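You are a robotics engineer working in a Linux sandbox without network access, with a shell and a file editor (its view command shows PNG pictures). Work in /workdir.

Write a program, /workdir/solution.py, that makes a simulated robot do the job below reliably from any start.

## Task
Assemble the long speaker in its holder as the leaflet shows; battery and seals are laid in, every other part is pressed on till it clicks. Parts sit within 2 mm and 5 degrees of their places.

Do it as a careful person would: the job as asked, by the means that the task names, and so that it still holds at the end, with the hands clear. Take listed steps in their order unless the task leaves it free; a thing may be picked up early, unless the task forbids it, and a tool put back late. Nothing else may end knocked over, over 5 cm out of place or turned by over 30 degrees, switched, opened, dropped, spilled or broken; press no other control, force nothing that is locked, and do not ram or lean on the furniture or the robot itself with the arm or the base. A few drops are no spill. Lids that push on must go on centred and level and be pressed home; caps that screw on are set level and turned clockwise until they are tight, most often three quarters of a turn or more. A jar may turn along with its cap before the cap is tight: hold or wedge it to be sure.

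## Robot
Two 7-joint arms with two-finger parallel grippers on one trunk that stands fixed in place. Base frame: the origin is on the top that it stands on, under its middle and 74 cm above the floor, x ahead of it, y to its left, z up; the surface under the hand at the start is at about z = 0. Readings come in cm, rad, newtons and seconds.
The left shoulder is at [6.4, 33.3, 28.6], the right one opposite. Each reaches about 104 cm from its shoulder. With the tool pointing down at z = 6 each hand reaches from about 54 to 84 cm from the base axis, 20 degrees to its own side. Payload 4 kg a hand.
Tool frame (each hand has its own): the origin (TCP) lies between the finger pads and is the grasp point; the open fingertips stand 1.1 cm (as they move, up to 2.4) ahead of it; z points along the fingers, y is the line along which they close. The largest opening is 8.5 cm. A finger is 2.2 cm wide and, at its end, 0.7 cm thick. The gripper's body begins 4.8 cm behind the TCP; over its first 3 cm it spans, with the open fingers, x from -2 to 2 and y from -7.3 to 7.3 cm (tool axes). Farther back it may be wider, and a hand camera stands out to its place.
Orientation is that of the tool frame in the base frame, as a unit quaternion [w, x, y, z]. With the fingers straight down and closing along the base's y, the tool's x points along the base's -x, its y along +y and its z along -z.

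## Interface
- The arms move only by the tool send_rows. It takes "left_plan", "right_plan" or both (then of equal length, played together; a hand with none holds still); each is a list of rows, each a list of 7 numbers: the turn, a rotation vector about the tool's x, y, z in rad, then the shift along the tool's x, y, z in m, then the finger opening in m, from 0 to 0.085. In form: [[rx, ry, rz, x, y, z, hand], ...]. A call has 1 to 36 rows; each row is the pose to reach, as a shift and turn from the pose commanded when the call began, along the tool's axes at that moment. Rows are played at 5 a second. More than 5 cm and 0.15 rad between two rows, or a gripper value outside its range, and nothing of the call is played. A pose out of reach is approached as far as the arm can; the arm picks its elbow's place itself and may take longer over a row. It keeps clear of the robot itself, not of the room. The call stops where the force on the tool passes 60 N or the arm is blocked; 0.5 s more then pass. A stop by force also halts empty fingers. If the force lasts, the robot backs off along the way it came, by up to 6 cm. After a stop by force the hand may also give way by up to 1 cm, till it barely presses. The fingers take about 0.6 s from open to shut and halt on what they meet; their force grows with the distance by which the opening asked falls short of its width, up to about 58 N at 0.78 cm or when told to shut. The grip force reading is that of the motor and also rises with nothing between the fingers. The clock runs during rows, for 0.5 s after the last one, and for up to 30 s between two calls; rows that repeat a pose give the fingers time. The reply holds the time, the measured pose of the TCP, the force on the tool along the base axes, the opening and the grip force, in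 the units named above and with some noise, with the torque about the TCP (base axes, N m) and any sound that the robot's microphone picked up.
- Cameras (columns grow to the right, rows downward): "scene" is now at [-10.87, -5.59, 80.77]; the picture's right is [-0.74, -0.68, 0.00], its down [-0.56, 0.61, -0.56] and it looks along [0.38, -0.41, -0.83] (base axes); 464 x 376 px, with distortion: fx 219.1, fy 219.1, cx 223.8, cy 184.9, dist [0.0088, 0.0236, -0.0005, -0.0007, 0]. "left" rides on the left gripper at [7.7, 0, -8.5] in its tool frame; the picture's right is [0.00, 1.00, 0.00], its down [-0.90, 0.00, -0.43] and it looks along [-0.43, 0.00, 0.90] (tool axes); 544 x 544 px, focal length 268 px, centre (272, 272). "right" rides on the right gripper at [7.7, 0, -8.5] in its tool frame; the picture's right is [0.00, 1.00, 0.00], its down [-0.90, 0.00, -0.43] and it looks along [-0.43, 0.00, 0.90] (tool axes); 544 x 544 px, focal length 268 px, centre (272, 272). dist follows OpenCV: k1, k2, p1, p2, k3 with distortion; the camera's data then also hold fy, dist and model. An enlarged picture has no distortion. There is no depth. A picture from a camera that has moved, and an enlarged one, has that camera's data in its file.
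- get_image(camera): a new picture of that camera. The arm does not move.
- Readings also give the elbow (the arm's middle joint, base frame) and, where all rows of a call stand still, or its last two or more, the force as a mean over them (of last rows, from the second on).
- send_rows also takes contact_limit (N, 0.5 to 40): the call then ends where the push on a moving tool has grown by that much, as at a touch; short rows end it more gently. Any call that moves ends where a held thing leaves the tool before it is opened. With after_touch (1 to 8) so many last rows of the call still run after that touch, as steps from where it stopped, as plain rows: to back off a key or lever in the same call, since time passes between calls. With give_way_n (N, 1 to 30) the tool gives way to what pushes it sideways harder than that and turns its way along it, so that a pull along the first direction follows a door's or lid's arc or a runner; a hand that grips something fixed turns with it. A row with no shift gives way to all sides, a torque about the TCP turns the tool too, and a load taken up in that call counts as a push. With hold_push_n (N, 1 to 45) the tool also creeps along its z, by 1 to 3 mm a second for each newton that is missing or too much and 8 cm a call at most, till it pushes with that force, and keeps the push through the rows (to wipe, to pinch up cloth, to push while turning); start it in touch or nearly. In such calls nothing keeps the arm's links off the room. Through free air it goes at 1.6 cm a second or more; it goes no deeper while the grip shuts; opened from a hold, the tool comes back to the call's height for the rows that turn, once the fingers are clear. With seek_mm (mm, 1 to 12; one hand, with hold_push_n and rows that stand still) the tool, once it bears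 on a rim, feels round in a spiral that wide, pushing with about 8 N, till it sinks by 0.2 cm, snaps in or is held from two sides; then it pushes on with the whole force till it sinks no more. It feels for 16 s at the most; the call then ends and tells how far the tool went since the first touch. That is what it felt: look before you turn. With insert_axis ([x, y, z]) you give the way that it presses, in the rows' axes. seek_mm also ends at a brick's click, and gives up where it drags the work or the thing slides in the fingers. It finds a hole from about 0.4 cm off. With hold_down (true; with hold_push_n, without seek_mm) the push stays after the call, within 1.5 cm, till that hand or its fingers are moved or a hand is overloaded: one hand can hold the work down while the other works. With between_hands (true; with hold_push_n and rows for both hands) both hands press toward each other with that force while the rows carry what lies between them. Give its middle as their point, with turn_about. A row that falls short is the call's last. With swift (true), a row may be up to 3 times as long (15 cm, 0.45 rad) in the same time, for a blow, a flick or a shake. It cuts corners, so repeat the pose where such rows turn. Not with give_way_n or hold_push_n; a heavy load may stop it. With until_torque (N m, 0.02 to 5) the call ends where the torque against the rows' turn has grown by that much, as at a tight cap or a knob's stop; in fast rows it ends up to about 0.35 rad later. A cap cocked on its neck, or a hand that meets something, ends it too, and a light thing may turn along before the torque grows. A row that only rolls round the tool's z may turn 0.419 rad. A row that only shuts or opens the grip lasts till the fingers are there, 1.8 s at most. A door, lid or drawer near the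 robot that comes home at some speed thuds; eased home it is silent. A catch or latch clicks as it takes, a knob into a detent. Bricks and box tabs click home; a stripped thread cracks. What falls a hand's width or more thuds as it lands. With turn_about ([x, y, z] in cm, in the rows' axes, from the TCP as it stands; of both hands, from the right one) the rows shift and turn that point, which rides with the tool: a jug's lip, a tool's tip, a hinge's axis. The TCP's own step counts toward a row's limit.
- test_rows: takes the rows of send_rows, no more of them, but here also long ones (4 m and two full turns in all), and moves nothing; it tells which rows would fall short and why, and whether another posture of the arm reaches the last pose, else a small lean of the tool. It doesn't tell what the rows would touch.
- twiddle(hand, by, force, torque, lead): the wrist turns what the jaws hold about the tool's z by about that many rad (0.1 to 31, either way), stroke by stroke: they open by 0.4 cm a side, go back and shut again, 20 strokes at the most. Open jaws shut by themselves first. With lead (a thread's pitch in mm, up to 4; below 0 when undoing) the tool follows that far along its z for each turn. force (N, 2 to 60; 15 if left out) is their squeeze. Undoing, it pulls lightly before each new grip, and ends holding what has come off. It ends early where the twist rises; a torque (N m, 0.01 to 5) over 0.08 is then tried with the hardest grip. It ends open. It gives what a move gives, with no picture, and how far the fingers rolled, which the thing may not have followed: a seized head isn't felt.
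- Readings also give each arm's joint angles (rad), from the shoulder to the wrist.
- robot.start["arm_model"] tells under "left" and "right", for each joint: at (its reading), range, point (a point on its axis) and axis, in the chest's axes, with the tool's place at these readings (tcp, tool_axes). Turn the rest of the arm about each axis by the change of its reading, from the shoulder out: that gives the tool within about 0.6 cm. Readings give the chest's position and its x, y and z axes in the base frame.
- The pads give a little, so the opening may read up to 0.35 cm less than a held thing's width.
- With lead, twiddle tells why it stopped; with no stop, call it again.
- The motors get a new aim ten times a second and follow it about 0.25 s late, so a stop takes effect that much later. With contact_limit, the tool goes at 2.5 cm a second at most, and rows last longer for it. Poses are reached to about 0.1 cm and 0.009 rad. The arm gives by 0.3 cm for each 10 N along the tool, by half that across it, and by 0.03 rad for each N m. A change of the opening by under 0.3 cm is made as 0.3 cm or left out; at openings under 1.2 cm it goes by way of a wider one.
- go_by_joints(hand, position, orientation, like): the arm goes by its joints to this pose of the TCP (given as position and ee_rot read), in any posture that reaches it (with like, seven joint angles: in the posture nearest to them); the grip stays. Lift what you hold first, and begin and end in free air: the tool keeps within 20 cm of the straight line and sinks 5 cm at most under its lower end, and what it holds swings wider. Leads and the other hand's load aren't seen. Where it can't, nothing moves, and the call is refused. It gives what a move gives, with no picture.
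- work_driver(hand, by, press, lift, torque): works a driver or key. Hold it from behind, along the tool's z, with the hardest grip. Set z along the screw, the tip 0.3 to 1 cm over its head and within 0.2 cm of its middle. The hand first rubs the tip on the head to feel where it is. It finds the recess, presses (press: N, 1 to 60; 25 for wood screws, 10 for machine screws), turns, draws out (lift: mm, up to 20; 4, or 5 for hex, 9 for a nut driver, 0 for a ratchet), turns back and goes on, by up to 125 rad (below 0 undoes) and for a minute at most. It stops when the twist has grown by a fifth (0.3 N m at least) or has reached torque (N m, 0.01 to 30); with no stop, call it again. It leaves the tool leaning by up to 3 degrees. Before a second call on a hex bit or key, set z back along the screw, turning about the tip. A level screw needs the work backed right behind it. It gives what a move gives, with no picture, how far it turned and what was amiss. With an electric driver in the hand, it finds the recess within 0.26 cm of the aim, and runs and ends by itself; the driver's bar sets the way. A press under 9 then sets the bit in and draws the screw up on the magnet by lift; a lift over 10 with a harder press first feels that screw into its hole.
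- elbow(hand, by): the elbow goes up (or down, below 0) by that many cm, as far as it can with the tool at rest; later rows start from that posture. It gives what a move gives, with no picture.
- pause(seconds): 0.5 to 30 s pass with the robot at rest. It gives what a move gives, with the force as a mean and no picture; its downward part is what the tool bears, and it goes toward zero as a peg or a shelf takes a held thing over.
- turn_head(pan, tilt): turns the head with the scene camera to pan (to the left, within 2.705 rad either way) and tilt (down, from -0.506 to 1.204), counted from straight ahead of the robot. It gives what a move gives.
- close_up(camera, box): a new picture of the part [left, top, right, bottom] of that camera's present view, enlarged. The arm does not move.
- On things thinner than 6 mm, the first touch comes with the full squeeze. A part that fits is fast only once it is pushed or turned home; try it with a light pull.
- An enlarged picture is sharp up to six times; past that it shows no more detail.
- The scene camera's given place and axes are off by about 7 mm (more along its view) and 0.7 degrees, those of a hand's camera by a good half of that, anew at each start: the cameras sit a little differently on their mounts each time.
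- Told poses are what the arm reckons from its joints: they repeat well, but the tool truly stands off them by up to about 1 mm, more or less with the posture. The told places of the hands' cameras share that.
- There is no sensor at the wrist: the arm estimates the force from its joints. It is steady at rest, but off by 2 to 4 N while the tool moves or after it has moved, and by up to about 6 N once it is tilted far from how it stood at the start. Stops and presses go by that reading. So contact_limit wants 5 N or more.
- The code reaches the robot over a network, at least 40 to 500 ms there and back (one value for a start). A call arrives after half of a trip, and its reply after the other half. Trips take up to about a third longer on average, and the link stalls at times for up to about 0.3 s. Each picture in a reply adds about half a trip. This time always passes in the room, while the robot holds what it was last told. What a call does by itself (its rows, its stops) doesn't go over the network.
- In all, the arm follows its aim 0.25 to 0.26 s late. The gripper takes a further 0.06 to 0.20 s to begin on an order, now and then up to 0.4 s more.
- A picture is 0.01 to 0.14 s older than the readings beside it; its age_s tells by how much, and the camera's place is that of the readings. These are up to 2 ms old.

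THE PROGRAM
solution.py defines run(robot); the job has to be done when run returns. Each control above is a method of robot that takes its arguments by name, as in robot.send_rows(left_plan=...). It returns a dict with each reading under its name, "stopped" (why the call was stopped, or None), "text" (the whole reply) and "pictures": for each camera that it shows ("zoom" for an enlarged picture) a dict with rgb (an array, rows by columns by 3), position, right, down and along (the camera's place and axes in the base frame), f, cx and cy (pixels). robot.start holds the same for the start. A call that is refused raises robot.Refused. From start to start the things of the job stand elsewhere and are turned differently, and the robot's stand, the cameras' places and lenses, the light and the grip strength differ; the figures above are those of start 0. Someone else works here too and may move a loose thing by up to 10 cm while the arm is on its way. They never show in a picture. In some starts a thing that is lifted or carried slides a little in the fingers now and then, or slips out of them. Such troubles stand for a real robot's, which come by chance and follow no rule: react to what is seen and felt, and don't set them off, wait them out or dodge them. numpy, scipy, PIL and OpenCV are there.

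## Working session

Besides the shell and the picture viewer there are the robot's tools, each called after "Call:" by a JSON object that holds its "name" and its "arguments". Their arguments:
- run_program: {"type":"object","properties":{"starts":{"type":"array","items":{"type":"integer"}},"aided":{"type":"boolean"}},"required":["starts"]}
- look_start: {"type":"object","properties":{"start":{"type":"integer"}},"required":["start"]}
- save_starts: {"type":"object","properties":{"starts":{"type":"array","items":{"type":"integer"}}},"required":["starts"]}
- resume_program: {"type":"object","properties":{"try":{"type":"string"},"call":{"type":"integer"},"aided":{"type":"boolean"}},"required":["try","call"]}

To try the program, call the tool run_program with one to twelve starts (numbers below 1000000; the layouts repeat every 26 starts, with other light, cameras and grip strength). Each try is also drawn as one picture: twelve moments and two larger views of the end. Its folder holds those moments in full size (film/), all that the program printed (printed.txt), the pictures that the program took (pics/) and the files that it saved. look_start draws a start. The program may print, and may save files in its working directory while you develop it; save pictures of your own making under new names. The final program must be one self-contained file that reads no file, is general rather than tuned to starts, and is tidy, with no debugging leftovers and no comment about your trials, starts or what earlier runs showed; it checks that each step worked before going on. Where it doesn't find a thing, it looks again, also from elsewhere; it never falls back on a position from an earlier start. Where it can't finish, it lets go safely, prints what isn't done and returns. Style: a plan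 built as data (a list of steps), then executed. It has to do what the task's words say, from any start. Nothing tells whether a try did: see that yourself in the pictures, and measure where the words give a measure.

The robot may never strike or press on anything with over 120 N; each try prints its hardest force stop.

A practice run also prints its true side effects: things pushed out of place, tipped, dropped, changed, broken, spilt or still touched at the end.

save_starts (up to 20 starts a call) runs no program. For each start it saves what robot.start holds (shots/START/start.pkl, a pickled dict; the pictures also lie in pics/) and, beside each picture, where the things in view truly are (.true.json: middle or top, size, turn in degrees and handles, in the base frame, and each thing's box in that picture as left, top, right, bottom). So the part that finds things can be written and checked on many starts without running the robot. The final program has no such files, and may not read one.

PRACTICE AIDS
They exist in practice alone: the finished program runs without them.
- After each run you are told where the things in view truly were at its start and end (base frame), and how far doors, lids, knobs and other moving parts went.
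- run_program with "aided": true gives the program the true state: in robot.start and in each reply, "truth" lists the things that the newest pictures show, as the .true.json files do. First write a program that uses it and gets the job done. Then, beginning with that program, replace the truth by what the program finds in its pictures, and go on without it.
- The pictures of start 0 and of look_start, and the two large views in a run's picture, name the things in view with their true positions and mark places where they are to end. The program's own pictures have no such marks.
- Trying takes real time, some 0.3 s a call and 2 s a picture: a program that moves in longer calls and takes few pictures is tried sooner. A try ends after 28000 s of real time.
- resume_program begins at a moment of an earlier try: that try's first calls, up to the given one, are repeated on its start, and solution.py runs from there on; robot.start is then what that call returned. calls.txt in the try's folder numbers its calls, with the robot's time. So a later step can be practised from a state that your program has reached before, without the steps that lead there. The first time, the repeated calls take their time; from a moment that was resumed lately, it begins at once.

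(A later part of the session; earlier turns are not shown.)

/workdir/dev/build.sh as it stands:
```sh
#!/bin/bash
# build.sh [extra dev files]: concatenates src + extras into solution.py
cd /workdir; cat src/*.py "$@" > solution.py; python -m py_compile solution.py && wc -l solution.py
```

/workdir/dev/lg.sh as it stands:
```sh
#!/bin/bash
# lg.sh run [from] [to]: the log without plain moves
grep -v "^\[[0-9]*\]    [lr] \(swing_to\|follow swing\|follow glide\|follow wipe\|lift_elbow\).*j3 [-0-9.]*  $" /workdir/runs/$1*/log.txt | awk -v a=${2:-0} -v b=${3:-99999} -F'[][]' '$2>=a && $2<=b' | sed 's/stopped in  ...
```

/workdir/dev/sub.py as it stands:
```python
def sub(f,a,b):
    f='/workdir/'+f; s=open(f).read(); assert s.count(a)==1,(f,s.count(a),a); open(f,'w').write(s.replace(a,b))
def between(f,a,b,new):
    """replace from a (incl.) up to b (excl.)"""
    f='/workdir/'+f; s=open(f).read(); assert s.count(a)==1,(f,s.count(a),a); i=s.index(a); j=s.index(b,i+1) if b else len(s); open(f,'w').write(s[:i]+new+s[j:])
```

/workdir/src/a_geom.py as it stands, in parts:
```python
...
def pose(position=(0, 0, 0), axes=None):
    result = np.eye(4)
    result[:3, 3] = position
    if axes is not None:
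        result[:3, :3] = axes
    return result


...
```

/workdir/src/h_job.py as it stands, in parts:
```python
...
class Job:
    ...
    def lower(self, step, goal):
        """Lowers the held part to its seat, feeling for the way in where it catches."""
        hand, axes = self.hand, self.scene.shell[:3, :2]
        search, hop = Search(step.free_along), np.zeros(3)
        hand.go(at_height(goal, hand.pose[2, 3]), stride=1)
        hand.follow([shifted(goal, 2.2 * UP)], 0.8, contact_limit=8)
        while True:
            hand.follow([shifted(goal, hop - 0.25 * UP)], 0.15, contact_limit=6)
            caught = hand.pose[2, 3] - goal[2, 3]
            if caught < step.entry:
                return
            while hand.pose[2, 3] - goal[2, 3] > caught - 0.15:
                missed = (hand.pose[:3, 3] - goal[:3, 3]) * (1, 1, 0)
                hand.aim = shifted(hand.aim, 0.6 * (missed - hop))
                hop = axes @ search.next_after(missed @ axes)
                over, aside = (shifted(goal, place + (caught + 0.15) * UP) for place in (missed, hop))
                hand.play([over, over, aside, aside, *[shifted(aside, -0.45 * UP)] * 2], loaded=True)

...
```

View /workdir/runs/051_start75/film.png

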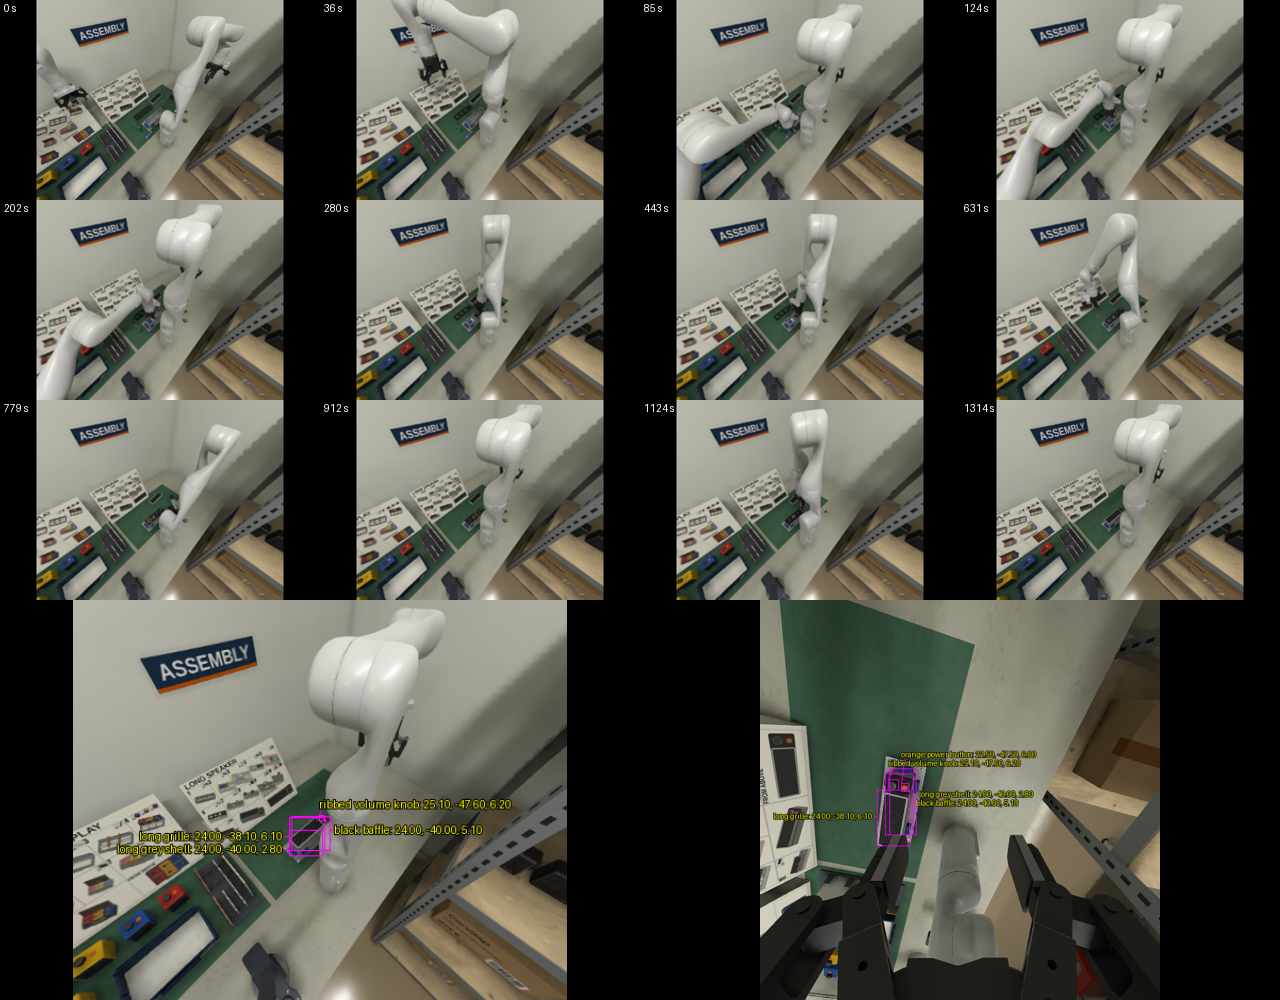

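```bash
cd /workdir && W=150 dev/lg.sh 051_start75 161 248
```

```text
[161] r follow press_home [ 23.93 -44.42 10.53] F [-2. 0. -0.] w 0.0 g 32.4 t 283.8 j3 -0.06 
[161] PERFORM module real 260
[161] INSTALL module
[161] choose took 1.3
[161] INSPECT module [ 13.4 -36.9 0.5] tilt 0 right lean 45 w 2.4 low 0.03 gcost 0.0 cost 38.3 close [0.18 0.98 0. ] -> spot [ 24.2 -20. 0. ] tilt 0
[165] LOCATE 040_inspect_module match 0.81 [-0.043 0.204 -0.031 0.001 0. 0.003] at [ 13.14 -36.9 -0.03] 80
[166] r follow take [ 14.09 -37.09 3.97] F [-2. -2. 1.] w 3.09 g 0.0 t 298.4 j3 -0.36 
[167] r follow take [ 14.09 -37.06 2.5 ] F [-2. -1. 2.] w 3.09 g 0.1 t 300.1 j3 -0.39 
[168] r set_opening take [ 14.1 -37.05 2.5 ] F [-2. -1. 2.] w 2.41 g 16.7 t 301.4 j3 -0.39 
[169] r follow fetch [ 14.09 -37.08 4.03] F [-1. -0. -2.] w 2.41 g 17.2 t 302.4 j3 -0.42 
[169] LAY_DOWN [ 24.2 -20. 0. ] tilt 0
[173] r follow lay_down [ 24.51 -20.89 3.4 ] F [-2. 0. 3.] w 2.41 g 17.2 t 313.9 j3 -0.36 
[174] r follow lay_down [ 24.49 -20.85 2.57] F [-0. -0. 1.] w 2.41 g 16.9 t 316.5 j3 -0.35 TOUCH
[175] r set_opening lay_down [ 24.49 -20.86 2.61] F [-2. 1. 2.] w 3.4 g 0.0 t 317.8 j3 -0.35 
[176] r follow lay_down [ 24.42 -20.95 7.1 ] F [-3. 0. -0.] w 3.4 g 0.0 t 319.5 j3 -0.41 
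[176] choose took 1.0
[176] INSPECT module [ 24.2 -19.9 0.5] tilt 0 right lean -15 w 1.4 low 0.03 gcost 0.0 cost 9.6 close [ 0.25 -0.97 0. ]
[181] LOCATE 041_inspect_module match 0.80 [-0.02 -0.033 -0.027 0.001 0. 0.002] at [ 24.23 -19.89 -0.03] -165
[182] r follow take [ 24.49 -19.84 4.13] F [-2. 0. 2.] w 2.11 g 0.0 t 342.3 j3 0.03 
[183] r follow take [ 24.46 -19.85 2.66] F [-1. 0. 2.] w 2.11 g 0.1 t 344.0 j3 0.03 
[184] r set_opening take [ 24.47 -19.85 2.67] F [-1. 0. 2.] w 1.39 g 18.6 t 345.3 j3 0.03 
[185] FIT sight_held match 0.66 [ 0.006 0.044 -0.018 -0. -0.002 -0.005]
[185] FIND 042_sight_held_module match 0.76 [ 0.063 0.046 -0.136 -0.004 0.04 -0. ] at [ 24.19 -19.96 -0.14] -165
[186] r follow fetch [ 24.5 -19.9 4.19] F [-2. -2. -1.] w 1.39 g 18.5 t 347.0 j3 0.02 
[189] FIT sight_held match 0.58 [-0.025 0.022 -0.01 0.003 -0. 0.002]
[189] FIND 043_sight_held_module match 0.61 [ 0.144 0.03 -0.129 -0.003 -0.012 0.006] at [ 23.94 -41.95 6.99] 91
[190] FIND 044_sight_shell_shell match 0.63 [-0.039 0.033 -0.029 0. -0. 0.002] at [ 24.01 -39.94 -0.03] -90
[190] LOWER [ 24. -42.18 4.62]
[191] r follow lower [ 24.01 -42.15 9.83] F [-1. 1. 1.] w 1.39 g 19.3 t 356.9 j3 -0.49 
[192] r follow lower [ 23.99 -42.21 6.81] F [-1. 0. 2.] w 1.39 g 19.5 t 358.8 j3 -0.41 
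[193] r follow lower [ 24.04 -42.18 5.07] F [-2. 0. 1.] w 1.39 g 19.2 t 362.3 j3 -0.35 TOUCH
[194] r lower lower [ 23.89 -42.18 5.07] F [-1. -0. 11.] w 1.39 g 19.0 t 364.2 j3 -0.35 
[195] r lower lower [ 23.9 -42.19 5.05] F [-2. -1. 10.] w 1.39 g 19.0 t 366.1 j3 -0.35 
[196] r lower lower [ 23.95 -42.16 5.02] F [-3. 0. 8.] w 1.39 g 18.9 t 368.0 j3 -0.35 
[197] r lower lower [ 24.13 -42.15 5.05] F [-0. -0. 10.] w 1.39 g 19.1 t 369.9 j3 -0.35 
[198] r lower lower [ 23.81 -42.14 5.02] F [-1. 1. 9.] w 1.39 g 20.0 t 371.8 j3 -0.34 
[199] r lower lower [ 24.03 -42.17 5.02] F [-2. 1. 10.] w 1.39 g 18.9 t 373.7 j3 -0.35 
[200] r lower lower [ 24.23 -42.18 5.01] F [-2. -1. 9.] w 1.39 g 19.1 t 375.6 j3 -0.35 
[201] r lower lower [ 24.06 -42.2 5.02] F [-2. 0. 9.] w 1.39 g 19.0 t 377.5 j3 -0.35 
[202] r lower lower [ 24.22 -42.2 5. ] F [-1. -1. 8.] w 1.39 g 18.2 t 379.4 j3 -0.35 
[203] r lower lower [ 23.96 -42.18 4.98] F [0. 1. 6.] w 1.39 g 18.9 t 381.3 j3 -0.34 
[204] r lower lower [ 23.76 -42.18 4.97] F [-1. 1. 10.] w 1.39 g 18.5 t 383.2 j3 -0.34 
[205] r lower lower [ 24.14 -42.19 4.98] F [-0. -1. 8.] w 1.39 g 19.2 t 385.1 j3 -0.34 
[205] TROUBLE it does not go in
[205] RECOVER 
[206] r follow free_hand [ 24.12 -42.22 9.6 ] F [-2. -0. -1.] w 1.39 g 18.8 t 387.8 j3 -0.48 
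[206] LAY_DOWN [ 24.3 -56. 0. ] tilt 0
[208] r follow lay_down [ 24.29 -56.09 3.55] F [-2. -1. 2.] w 1.39 g 18.9 t 394.3 j3 -0.47 
[209] r follow lay_down [ 24.21 -56.14 2.65] F [-2. -1. 3.] w 1.39 g 18.8 t 396.9 j3 -0.45 TOUCH
[210] r set_opening lay_down [ 24.21 -56.14 2.65] F [-2. -1. 2.] w 2.35 g 0.1 t 398.2 j3 -0.45 
[211] r follow lay_down [ 24.2 -56.14 7.17] F [-2. 1. 0.] w 2.35 g 0.1 t 399.9 j3 -0.53 
[218] ROUND 045_round right [ 23. -54. 38.]
[218] FIND 046_align_shell match 0.69 [ 0.146 0.026 -0.008 0. -0. -0.002] at [ 24.03 -40.09 -0.01] -90
[218] INSTALL module
[218] choose took 0.7
[218] INSPECT module [ 24.3 -56.1 0.5] tilt 0 right lean 15 w 1.4 low 0.03 gcost 0.0 cost 9.4 close [ 0.97 -0.24 0. ]
[222] LOCATE 047_inspect_module match 0.74 [-0.005 -0.003 0.003 -0. -0.001 -0.009] at [ 24.32 -56.06 0. ] -104
[223] r follow take [ 24.27 -56.32 4.11] F [-3. 0. 1.] w 2.07 g 0.1 t 428.3 j3 0.07 
[224] r follow take [ 24.27 -56.29 2.65] F [-1. 2. 1.] w 2.07 g 0.1 t 430.0 j3 0.08 
[225] r set_opening take [ 24.3 -56.26 2.66] F [-2. 1. -0.] w 1.39 g 19.2 t 431.3 j3 0.06 
[226] FIT sight_held match 0.62 [-0.042 0.035 -0.018 0.003 0. 0.007]
[226] FIND 048_sight_held_module match 0.77 [ 0.081 0.047 -0.282 -0. -0.025 0.005] at [ 24.35 -56.15 -0.28] -104
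[227] r follow fetch [ 24.35 -56.3 4.18] F [-2. -0. -0.] w 1.39 g 18.7 t 433.0 j3 0.05 
[229] FIT sight_held match 0.70 [-0.038 0.014 -0.017 -0. 0.03 -0.002]
[229] FIND 049_sight_held_module match 0.78 [ 0.075 0.026 -0.225 0. -0.035 -0.001] at [ 24.08 -42.3 7.02] -90
[230] FIND 050_sight_shell_shell match 0.66 [-0.026 -0.002 -0.067 0. -0. 0.002] at [ 24.03 -40.06 -0.07] -90
[230] LOWER [ 24.05 -42.33 4.58]
[231] r follow lower [ 24.03 -42.34 10.03] F [-1. -0. -0.] w 1.39 g 18.9 t 440.8 j3 0.18 
[232] r follow lower [ 24.04 -42.32 6.84] F [-0. 0. 1.] w 1.39 g 18.4 t 442.8 j3 0.19 
[233] r follow lower [ 24.08 -42.32 4.8 ] F [-0. -0. 3.] w 1.39 g 19.0 t 446.7 j3 0.20 TOUCH
[234] r press press [ 24.08 -42.32 4.76] F [-0. 0. 10.] w 1.39 g 18.7 t 447.8 j3 0.21 
[235] r press press [ 24.09 -42.32 4.76] F [-1. 1. 18.] w 1.39 g 19.1 t 448.9 j3 0.21 
[236] r press press [ 24.07 -42.32 4.87] F [-2. -1. 2.] w 1.39 g 18.8 t 450.0 j3 0.20 
[237] r set_opening let_go [ 24.07 -42.32 4.87] F [-2. -1. 2.] w 1.97 g 0.0 t 451.5 j3 0.20 
[238] r follow let_go [ 24.08 -42.42 8.93] F [-1. 1. -0.] w 1.97 g 0.1 t 454.0 j3 0.20 
[242] r follow press_home [ 23.48 -42.16 6.66] F [-1. -1. -1.] w 0.0 g 34.8 t 466.2 j3 -0.04 
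[243] r follow press_home [ 23.47 -42.17 5.64] F [ 0. -0. 2.] w 0.0 g 34.3 t 468.7 j3 -0.04 TOUCH
[244] r press press [ 23.48 -42.17 5.58] F [-2. -0. 13.] w 0.0 g 33.6 t 469.8 j3 -0.04 
[245] r press press [ 23.47 -42.16 5.44] F [-1. 1. 22.] w 0.0 g 34.0 t 470.9 j3 -0.04 snap 
[246] r press press [ 23.48 -42.14 5.51] F [-1. -1. 2.] w 0.0 g 35.0 t 472.0 j3 -0.04 
[247] r follow press_home [ 23.48 -42.14 6.53] F [-0. -1. -1.] w 0.0 g 35.5 t 473.3 j3 -0.04 
[248] r follow press_home [ 23.46 -42.18 10.12] F [-2. -2. 0.] w 0.0 g 35.3 t 474.8 j3 -0.02 
[248] PERFORM baffle real 429
[248] INSTALL baffle
[248] choose took 2.6
[248] INSPECT baffle [ 36.1 -37.1 0.8] tilt 0 left lean 15 w 5.6 low 0.45 gcost 0.0 cost 7.4 close [-1. 0.02 0. ]
```

```bash
cd /workdir && cat dev/mont.py; python dev/mont.py 3 500 0 runs/051_start75/04[2349]_*.jpg runs/051_start75/048_*.jpg runs/051_start75/050_*.jpg
```

```text
import sys
from PIL import Image
def mont(files,cols,out='/tmp/m.png',size=None,rot=0):
    ims=[Image.open(f).convert('RGB').rotate(rot) for f in files]
    if size: ims=[i.resize((size,int(size*i.size[1]/i.size[0])),Image.LANCZOS) for i in ims]
    w=max(i.size[0] for i in ims);h=max(i.size[1] for i in ims)
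    W=Image.new('RGB',(w*cols,h*((len(ims)+cols-1)//cols)))
    for k,i in enumerate(ims): W.paste(i,(w*(k%cols),h*(k//cols)))
    W.save(out)
if __name__=='__main__':
    mont(sys.argv[4:],int(sys.argv[1]),size=int(sys.argv[2]) or None,rot=int(sys.argv[3]))
```

View /tmp/m.png

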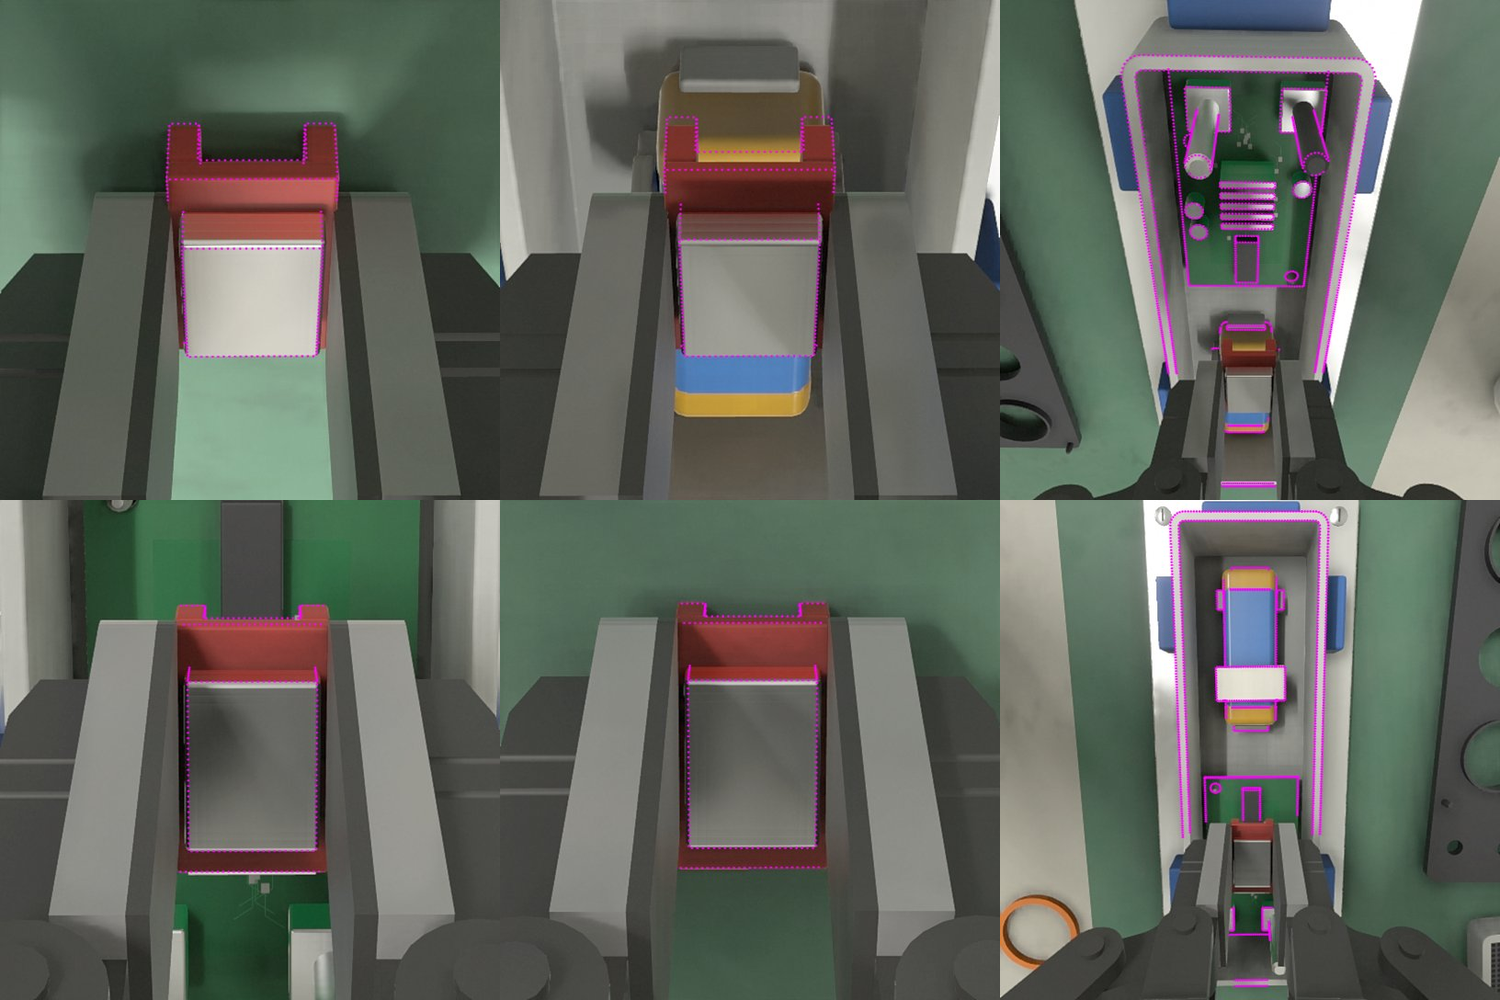

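```bash
cd /workdir && W=140 dev/lg.sh 051_start67 117 252 | grep -v "follow take\|lay_down \["
```

```text
[117] r follow press_home [ 28.22 -36.35 10.11] F [-1. 1. -4.] w 0.0 g 33.0 t 203.5 j3 0.02 
[117] PERFORM board real 211
[117] INSTALL board
[117] choose took 1.1
[117] INSPECT board [ 38.5 -21.1 2.2] tilt 0 right lean 0 w 1.6 low 0.96 gcost 0.0 cost 0.0 close [0.85 0.53 0. ]
[121] LOCATE 037_inspect_board match 0.79 [-0.217 -0.074 -0.027 0.001 -0.001 0.003] at [ 38.35 -21.28 -0.03] 32
[124] r set_opening take [ 38.56 -21.14 3.4 ] F [ 0. 1. -2.] w 1.6 g 16.9 t 218.2 j3 0.02 
[125] FIT sight_held match 0.68 [ 0.066 -0.005 -0.024 0. -0.002 0.004]
[125] FIND 038_sight_held_board match 0.69 [ 0.068 -0.017 -0.044 -0. -0.001 0.003] at [ 38.41 -21.26 -0.04] 32
[126] r follow fetch [ 38.59 -21.09 4.9 ] F [-1. 0. -3.] w 1.6 g 16.3 t 219.8 j3 0.03 
[127] r follow glide [ 37.65 -23.52 7.48] F [-1. 1. -3.] w 1.12 g 0.0 t 221.6 j3 -0.04 the held thing left the tool
[127] TROUBLE it is not between the fingers
[127] RECOVER 
[128] r set_opening free_hand [ 37.65 -23.52 7.47] F [-1. 2. -3.] w 1.25 g 0.0 t 222.5 j3 -0.04 
[129] r follow free_hand [ 37.62 -23.55 11.96] F [ 1. 0. -3.] w 1.25 g 0.0 t 224.9 j3 -0.04 
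[136] ROUND 039_round right [ 33. -33. 38.]
[136] FIND 040_align_shell match 0.76 [ 0.03 0.123 -0.003 -0. 0. -0. ] at [ 29.02 -40.04 -0. ] -90
[136] seen board 0.78@38.3,-21.9,0.0 0.25@52.7,-9.5,-0.0 0.19@52.7,-73.1,0.0 0.18@50.8,-15.8,0.0
[137] seen board 0.77@38.3,-21.9,-0.0 0.32@37.4,-24.5,-0.0 0.31@41.5,-22.8,-0.0 0.27@39.4,-18.6,-0.0
[137] RECOG 041_recognise_board match 0.77 at [ 38.31 -21.95 -0. ] 27
[137] IDENT 042_identify_board match 0.77 at [ 38.31 -21.95 2.17] up [-0. 0. 1.] tilt 0 10s
[137] INSTALL board
[137] choose took 1.1
[137] INSPECT board [ 38.3 -21.9 2.2] tilt 0 right lean 0 w 1.6 low 0.96 gcost 0.0 cost 0.9 close [ 0.46 -0.89 -0. ]
[141] seen board 0.74@38.2,-21.9,-0.0 0.29@42.1,-19.9,-0.0 0.23@41.3,-22.3,-0.0 0.18@37.2,-24.0,0.0
[141] RECOG 043_recognise_board match 0.74 at [ 38.19 -21.93 -0.04] 27
[141] IDENT 044_identify_board match 0.73 at [ 38.2 -21.93 2.17] up [0. 0. 1.] tilt 0 15s
[144] r set_opening take [ 38.44 -21.82 3.41] F [-1. 0. -2.] w 1.6 g 16.7 t 279.7 j3 0.01 
[145] FIT sight_held match 0.64 [ 0.006 0.027 -0.023 0.002 0.001 0.001]
[145] FIND 045_sight_held_board match 0.64 [-0.003 0.031 -0.037 0.003 0.002 0.001] at [ 38.18 -21.9 -0.04] 27
[146] r follow fetch [ 38.36 -21.81 4.88] F [-1. 1. -3.] w 1.6 g 16.5 t 281.4 j3 0.01 
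[151] FIT sight_held match 0.41 [ 0.023 0.021 -0.023 0.01 0.01 0.005]
[151] FIND 046_sight_held_board match 0.64 [-0.054 -0.003 -0.153 -0.001 0.038 0. ] at [ 28.99 -44.8 5.62] -90
[152] FIND 047_sight_shell_shell match 0.71 [-0.131 -0.084 -0.025 0. 0.002 0.002] at [ 28.94 -39.91 -0.03] -90
[152] LOWER [ 28.96 -44.91 5.24]
[153] r follow lower [ 28.97 -44.88 9.19] F [-1. -0. -2.] w 1.6 g 17.0 t 292.3 j3 -0.57 
[154] r follow lower [ 28.92 -44.98 7.38] F [ 0. 1. -2.] w 1.6 g 16.9 t 293.6 j3 -0.50 
[155] r follow lower [ 29. -44.89 5.6 ] F [-0. -0. 0.] w 1.6 g 16.7 t 297.1 j3 -0.41 TOUCH
[156] r lower lower [ 28.9 -44.91 5.53] F [-0. 1. 8.] w 1.6 g 17.1 t 298.9 j3 -0.39 
[157] r lower lower [ 29. -44.99 5.51] F [-2. 1. 8.] w 1.6 g 16.7 t 300.7 j3 -0.39 
[158] r lower lower [ 28.93 -44.87 5.49] F [-1. -1. 6.] w 1.6 g 16.8 t 302.4 j3 -0.39 
[159] r lower lower [ 28.87 -44.94 5.47] F [-1. 1. 6.] w 1.6 g 16.8 t 304.4 j3 -0.39 
[160] r lower lower [ 28.96 -44.98 5.48] F [-0. 2. 7.] w 1.6 g 17.0 t 306.1 j3 -0.39 
[161] r lower lower [ 28.99 -44.87 5.5 ] F [-0. 0. 6.] w 1.6 g 16.9 t 307.9 j3 -0.39 
[162] r lower lower [ 28.92 -44.85 5.48] F [ 1. -1. 4.] w 1.6 g 16.6 t 309.7 j3 -0.39 
[163] r lower lower [ 29. -44.9 5.47] F [-2. -2. 6.] w 1.6 g 17.1 t 311.5 j3 -0.40 
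[164] r lower lower [ 28.99 -44.88 5.47] F [-3. -2. 6.] w 1.6 g 16.7 t 313.2 j3 -0.40 
[165] r lower lower [ 29.01 -44.9 5.47] F [-4. -1. 6.] w 1.6 g 17.0 t 315.0 j3 -0.40 
[166] r lower lower [ 28.99 -44.88 5.47] F [-3. -3. 6.] w 1.6 g 17.1 t 316.8 j3 -0.40 
[167] r lower lower [ 29. -44.88 5.46] F [-3. -3. 8.] w 1.6 g 17.4 t 318.6 j3 -0.40 
[168] r lower lower [ 29.02 -44.86 5.46] F [-4. -6. 7.] w 1.6 g 17.1 t 320.3 j3 -0.41 
[169] r lower lower [ 28.98 -44.88 5.46] F [-1. -2. 6.] w 1.6 g 16.6 t 322.1 j3 -0.41 
[170] r lower lower [ 28.91 -44.88 5.48] F [-0. -0. 5.] w 1.6 g 17.3 t 323.9 j3 -0.40 
[171] r lower lower [ 28.88 -44.96 5.5 ] F [-0. 1. 6.] w 1.6 g 17.0 t 325.7 j3 -0.40 
[172] r lower lower [ 28.98 -44.88 5.49] F [-1. -0. 6.] w 1.6 g 16.5 t 327.4 j3 -0.41 
[173] r lower lower [ 28.99 -44.87 5.49] F [-2. -3. 4.] w 1.6 g 17.0 t 329.2 j3 -0.41 
[174] r lower lower [ 28.99 -44.86 5.48] F [-2. -3. 5.] w 1.6 g 17.6 t 331.0 j3 -0.41 
[175] r lower lower [ 28.99 -44.86 5.48] F [-2. -4. 3.] w 1.6 g 17.4 t 332.8 j3 -0.41 
[176] r lower lower [ 29. -44.87 5.48] F [-3. -3. 3.] w 1.6 g 17.0 t 334.6 j3 -0.41 
[177] r lower lower [ 29.02 -44.88 5.48] F [-3. -2. 2.] w 1.6 g 17.1 t 336.4 j3 -0.41 
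[178] r lower lower [ 29.02 -44.88 5.48] F [-2. -2. 2.] w 1.6 g 17.0 t 338.1 j3 -0.41 
[179] r lower lower [ 29.01 -44.86 5.48] F [-1. -3. 3.] w 1.6 g 16.7 t 339.9 j3 -0.41 
[180] r lower lower [ 29.02 -44.88 5.48] F [-1. -1. 4.] w 1.6 g 16.8 t 341.7 j3 -0.41 
[181] r lower lower [ 29.01 -44.86 5.47] F [-2. -2. 5.] w 1.6 g 16.9 t 343.5 j3 -0.41 
[182] r lower lower [ 29.02 -44.88 5.47] F [-2. -1. 5.] w 1.6 g 16.7 t 345.3 j3 -0.41 
[183] r lower lower [ 29.03 -44.9 5.47] F [-3. 0. 4.] w 1.6 g 17.0 t 347.1 j3 -0.41 
[184] r lower lower [ 29.01 -44.86 5.47] F [-2. -2. 5.] w 1.6 g 16.8 t 348.9 j3 -0.41 
[185] r lower lower [ 29.01 -44.86 5.47] F [-3. -3. 4.] w 1.6 g 17.2 t 350.6 j3 -0.41 
[185] TROUBLE it does not go in
[185] RECOVER 
[186] r follow free_hand [ 29.04 -44.71 9.94] F [-0. 1. -2.] w 1.6 g 16.8 t 353.2 j3 -0.60 
[186] LAY_DOWN [ 16.8 -59.9 0. ] tilt 0
[200] ROUND 048_round right [ 28. -48. 38.]
[200] FIND 049_align_shell match 0.73 [-0.061 0.124 -0. -0. 0. -0.002] at [ 29.06 -39.84 -0. ] -90
[200] INSTALL board
[200] choose took 0.7
[200] INSPECT board [ 17. -59.8 2.2] tilt 0 right lean 0 w 1.6 low 0.96 gcost 0.0 cost 0.9 close [-0. 1. 0.]
[205] LOCATE 050_inspect_board match 0.80 [ 0.155 -0.032 -0.028 -0. 0. -0.001] at [ 16.96 -59.93 -0.03] -90
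[208] r set_opening take [ 16.99 -60.16 3.39] F [-0. -0. -1.] w 1.6 g 17.5 t 396.9 j3 -0.04 
[209] FIT sight_held match 0.67 [ 0.043 -0.012 -0.026 0.001 -0.001 -0.001]
[209] FIND 051_sight_held_board match 0.68 [ 0.044 -0.001 -0.045 0.003 0. -0. ] at [ 16.96 -59.97 -0.04] -90
[210] r follow fetch [ 16.95 -60.17 4.95] F [-1. 1. -3.] w 1.6 g 17.0 t 398.4 j3 -0.05 
[211] r follow glide [ 19.71 -56.62 7.44] F [-1. -0. -3.] w 1.25 g 0.0 t 400.1 j3 -0.06 the held thing left the tool
[211] TROUBLE it is not between the fingers
[211] RECOVER 
[212] r set_opening free_hand [ 19.71 -56.61 7.42] F [-1. -0. -2.] w 1.55 g 0.0 t 401.1 j3 -0.06 
[213] r follow free_hand [ 19.72 -56.62 11.9 ] F [-1. 2. -2.] w 1.55 g 0.0 t 403.5 j3 -0.09 
[220] ROUND 052_round right [ 16. -58. 38.]
[220] FIND 053_align_shell match 0.74 [ 0.067 0.055 0.007 -0. 0. -0.002] at [ 29.12 -39.91 0.01] -90
[220] seen board 0.82@18.2,-57.6,-0.0 0.26@18.1,-61.5,-0.0 0.26@50.8,-75.1,0.0 0.22@22.3,-15.6,-0.0
[221] seen board 0.81@18.2,-57.6,-0.0 0.35@20.2,-55.7,-0.0 0.26@18.0,-53.0,-0.0 0.25@20.0,-59.6,-0.0
[221] RECOG 054_recognise_board match 0.81 at [ 18.21 -57.59 -0.01] -91
[221] IDENT 055_identify_board match 0.81 at [ 18.21 -57.59 2.17] up [-0. 0. 1.] tilt 0 9s
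[221] INSTALL board
[221] choose took 1.0
[221] INSPECT board [ 18.2 -57.6 2.2] tilt 0 right lean 0 w 1.6 low 0.96 gcost 0.0 cost 1.7 close [ 1. -0.02 0. ]
[226] seen board 0.78@18.1,-57.7,-0.0 0.26@20.0,-55.8,0.0 0.25@16.2,-55.8,0.0 0.24@17.9,-60.3,-0.0
[226] RECOG 056_recognise_board match 0.78 at [ 18.06 -57.74 -0.05] -91
[226] IDENT 057_identify_board match 0.77 at [ 18.06 -57.73 2.17] up [-0. 0. 1.] tilt 0 29s
[229] r set_opening take [ 18.06 -57.96 3.36] F [-2. 1. -2.] w 1.6 g 16.6 t 469.3 j3 0.02 
[230] FIT sight_held match 0.69 [-0.007 -0.006 -0.036 0.001 0.001 0.002]
[230] FIND 058_sight_held_board match 0.70 [ 0.002 -0.006 -0.05 0.003 0.001 0.002] at [ 18.06 -57.73 -0.06] -91
[231] r follow fetch [ 18.05 -57.95 4.86] F [-1. 0. -3.] w 1.6 g 16.6 t 470.8 j3 0.03 
[233] FIT sight_held match 0.64 [ 0.051 0.007 -0.02 0.001 -0.001 0.002]
[233] FIND 059_sight_held_board match 0.64 [ 0.058 0.007 -0.031 0.001 -0.001 0.002] at [ 29.11 -44.74 5.8 ] -90
[234] FIND 060_sight_shell_shell match 0.71 [ 0.158 -0.142 -0.074 0. -0.001 0.001] at [ 28.97 -40.07 -0.07] -90
[234] LOWER [ 28.97 -45.07 5.12]
[235] r follow lower [ 28.96 -45.05 9.16] F [ 0. 0. -2.] w 1.6 g 17.1 t 477.8 j3 0.04 
[236] r follow lower [ 28.97 -45.08 7.29] F [-1. 1. -4.] w 1.6 g 16.9 t 479.1 j3 0.04 
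[237] r follow lower [ 28.99 -45.08 5.23] F [-2. 1. -2.] w 1.6 g 16.6 t 483.0 j3 0.03 TOUCH
[238] r press press [ 29.02 -45.09 5.22] F [-3. 1. 9.] w 1.6 g 16.8 t 483.9 j3 0.03 
[239] r press press [ 28.97 -45. 5.25] F [-2. 0. -2.] w 1.6 g 17.0 t 484.9 j3 0.03 
[240] r set_opening let_go [ 28.97 -44.99 5.24] F [-2. 0. -3.] w 2.05 g 0.1 t 486.3 j3 0.03 
[241] r follow let_go [ 28.96 -45.03 9.26] F [-0. -0. -3.] w 2.05 g 0.1 t 488.5 j3 0.06 
[245] r follow press_home [ 28.91 -45.1 6.91] F [-0. 2. -0.] w 0.0 g 32.3 t 498.4 j3 -0.03 
[246] r follow press_home [ 28.94 -45.08 5.85] F [-1. 2. -1.] w 0.0 g 32.7 t 501.0 j3 -0.01 TOUCH
[247] r press press [ 28.96 -45.1 5.82] F [-3. 3. 13.] w 0.0 g 33.8 t 501.9 j3 -0.01 
[248] r press press [ 28.96 -45.09 5.81] F [-3. 2. 21.] w 0.0 g 33.6 t 502.9 j3 -0.01 
[249] r press press [ 28.91 -45.1 5.71] F [-5. 2. 30.] w 0.0 g 33.8 t 503.9 j3 -0.01 snap 
[250] r press press [ 28.94 -44.96 5.73] F [-1. 1. -0.] w 0.0 g 33.9 t 504.9 j3 -0.01 
[251] r follow press_home [ 28.94 -44.93 6.7 ] F [-1. 1. -2.] w 0.0 g 33.0 t 505.9 j3 -0.01 
[252] r follow press_home [ 28.91 -44.92 10.2 ] F [-1. 1. -2.] w 0.0 g 32.5 t 507.2 j3 -0.02 
[252] PERFORM module real 518
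[252] INSTALL module
[252] choose took 1.0
[252] INSPECT module [ 20.6 -23.9 0.5] tilt 0 left lean 20 w 1.4 low 0.03 gcost 0.0 cost 12.9 close [-0.74 -0.67 0. ]
```

```bash
cd /workdir && python - <<'E'
import sys; sys.path.insert(0,'dev')
from sub import *
sub('src/h_job.py','while hand.pose[2, 3] - goal[2, 3] > caught - 0.15:','while hand.pose[2, 3] - goal[2, 3] > max(caught - 0.15, step.entry - 0.08):')
E
dev/build.sh dev/dbg.py
```

```text
2320 solution.py
```

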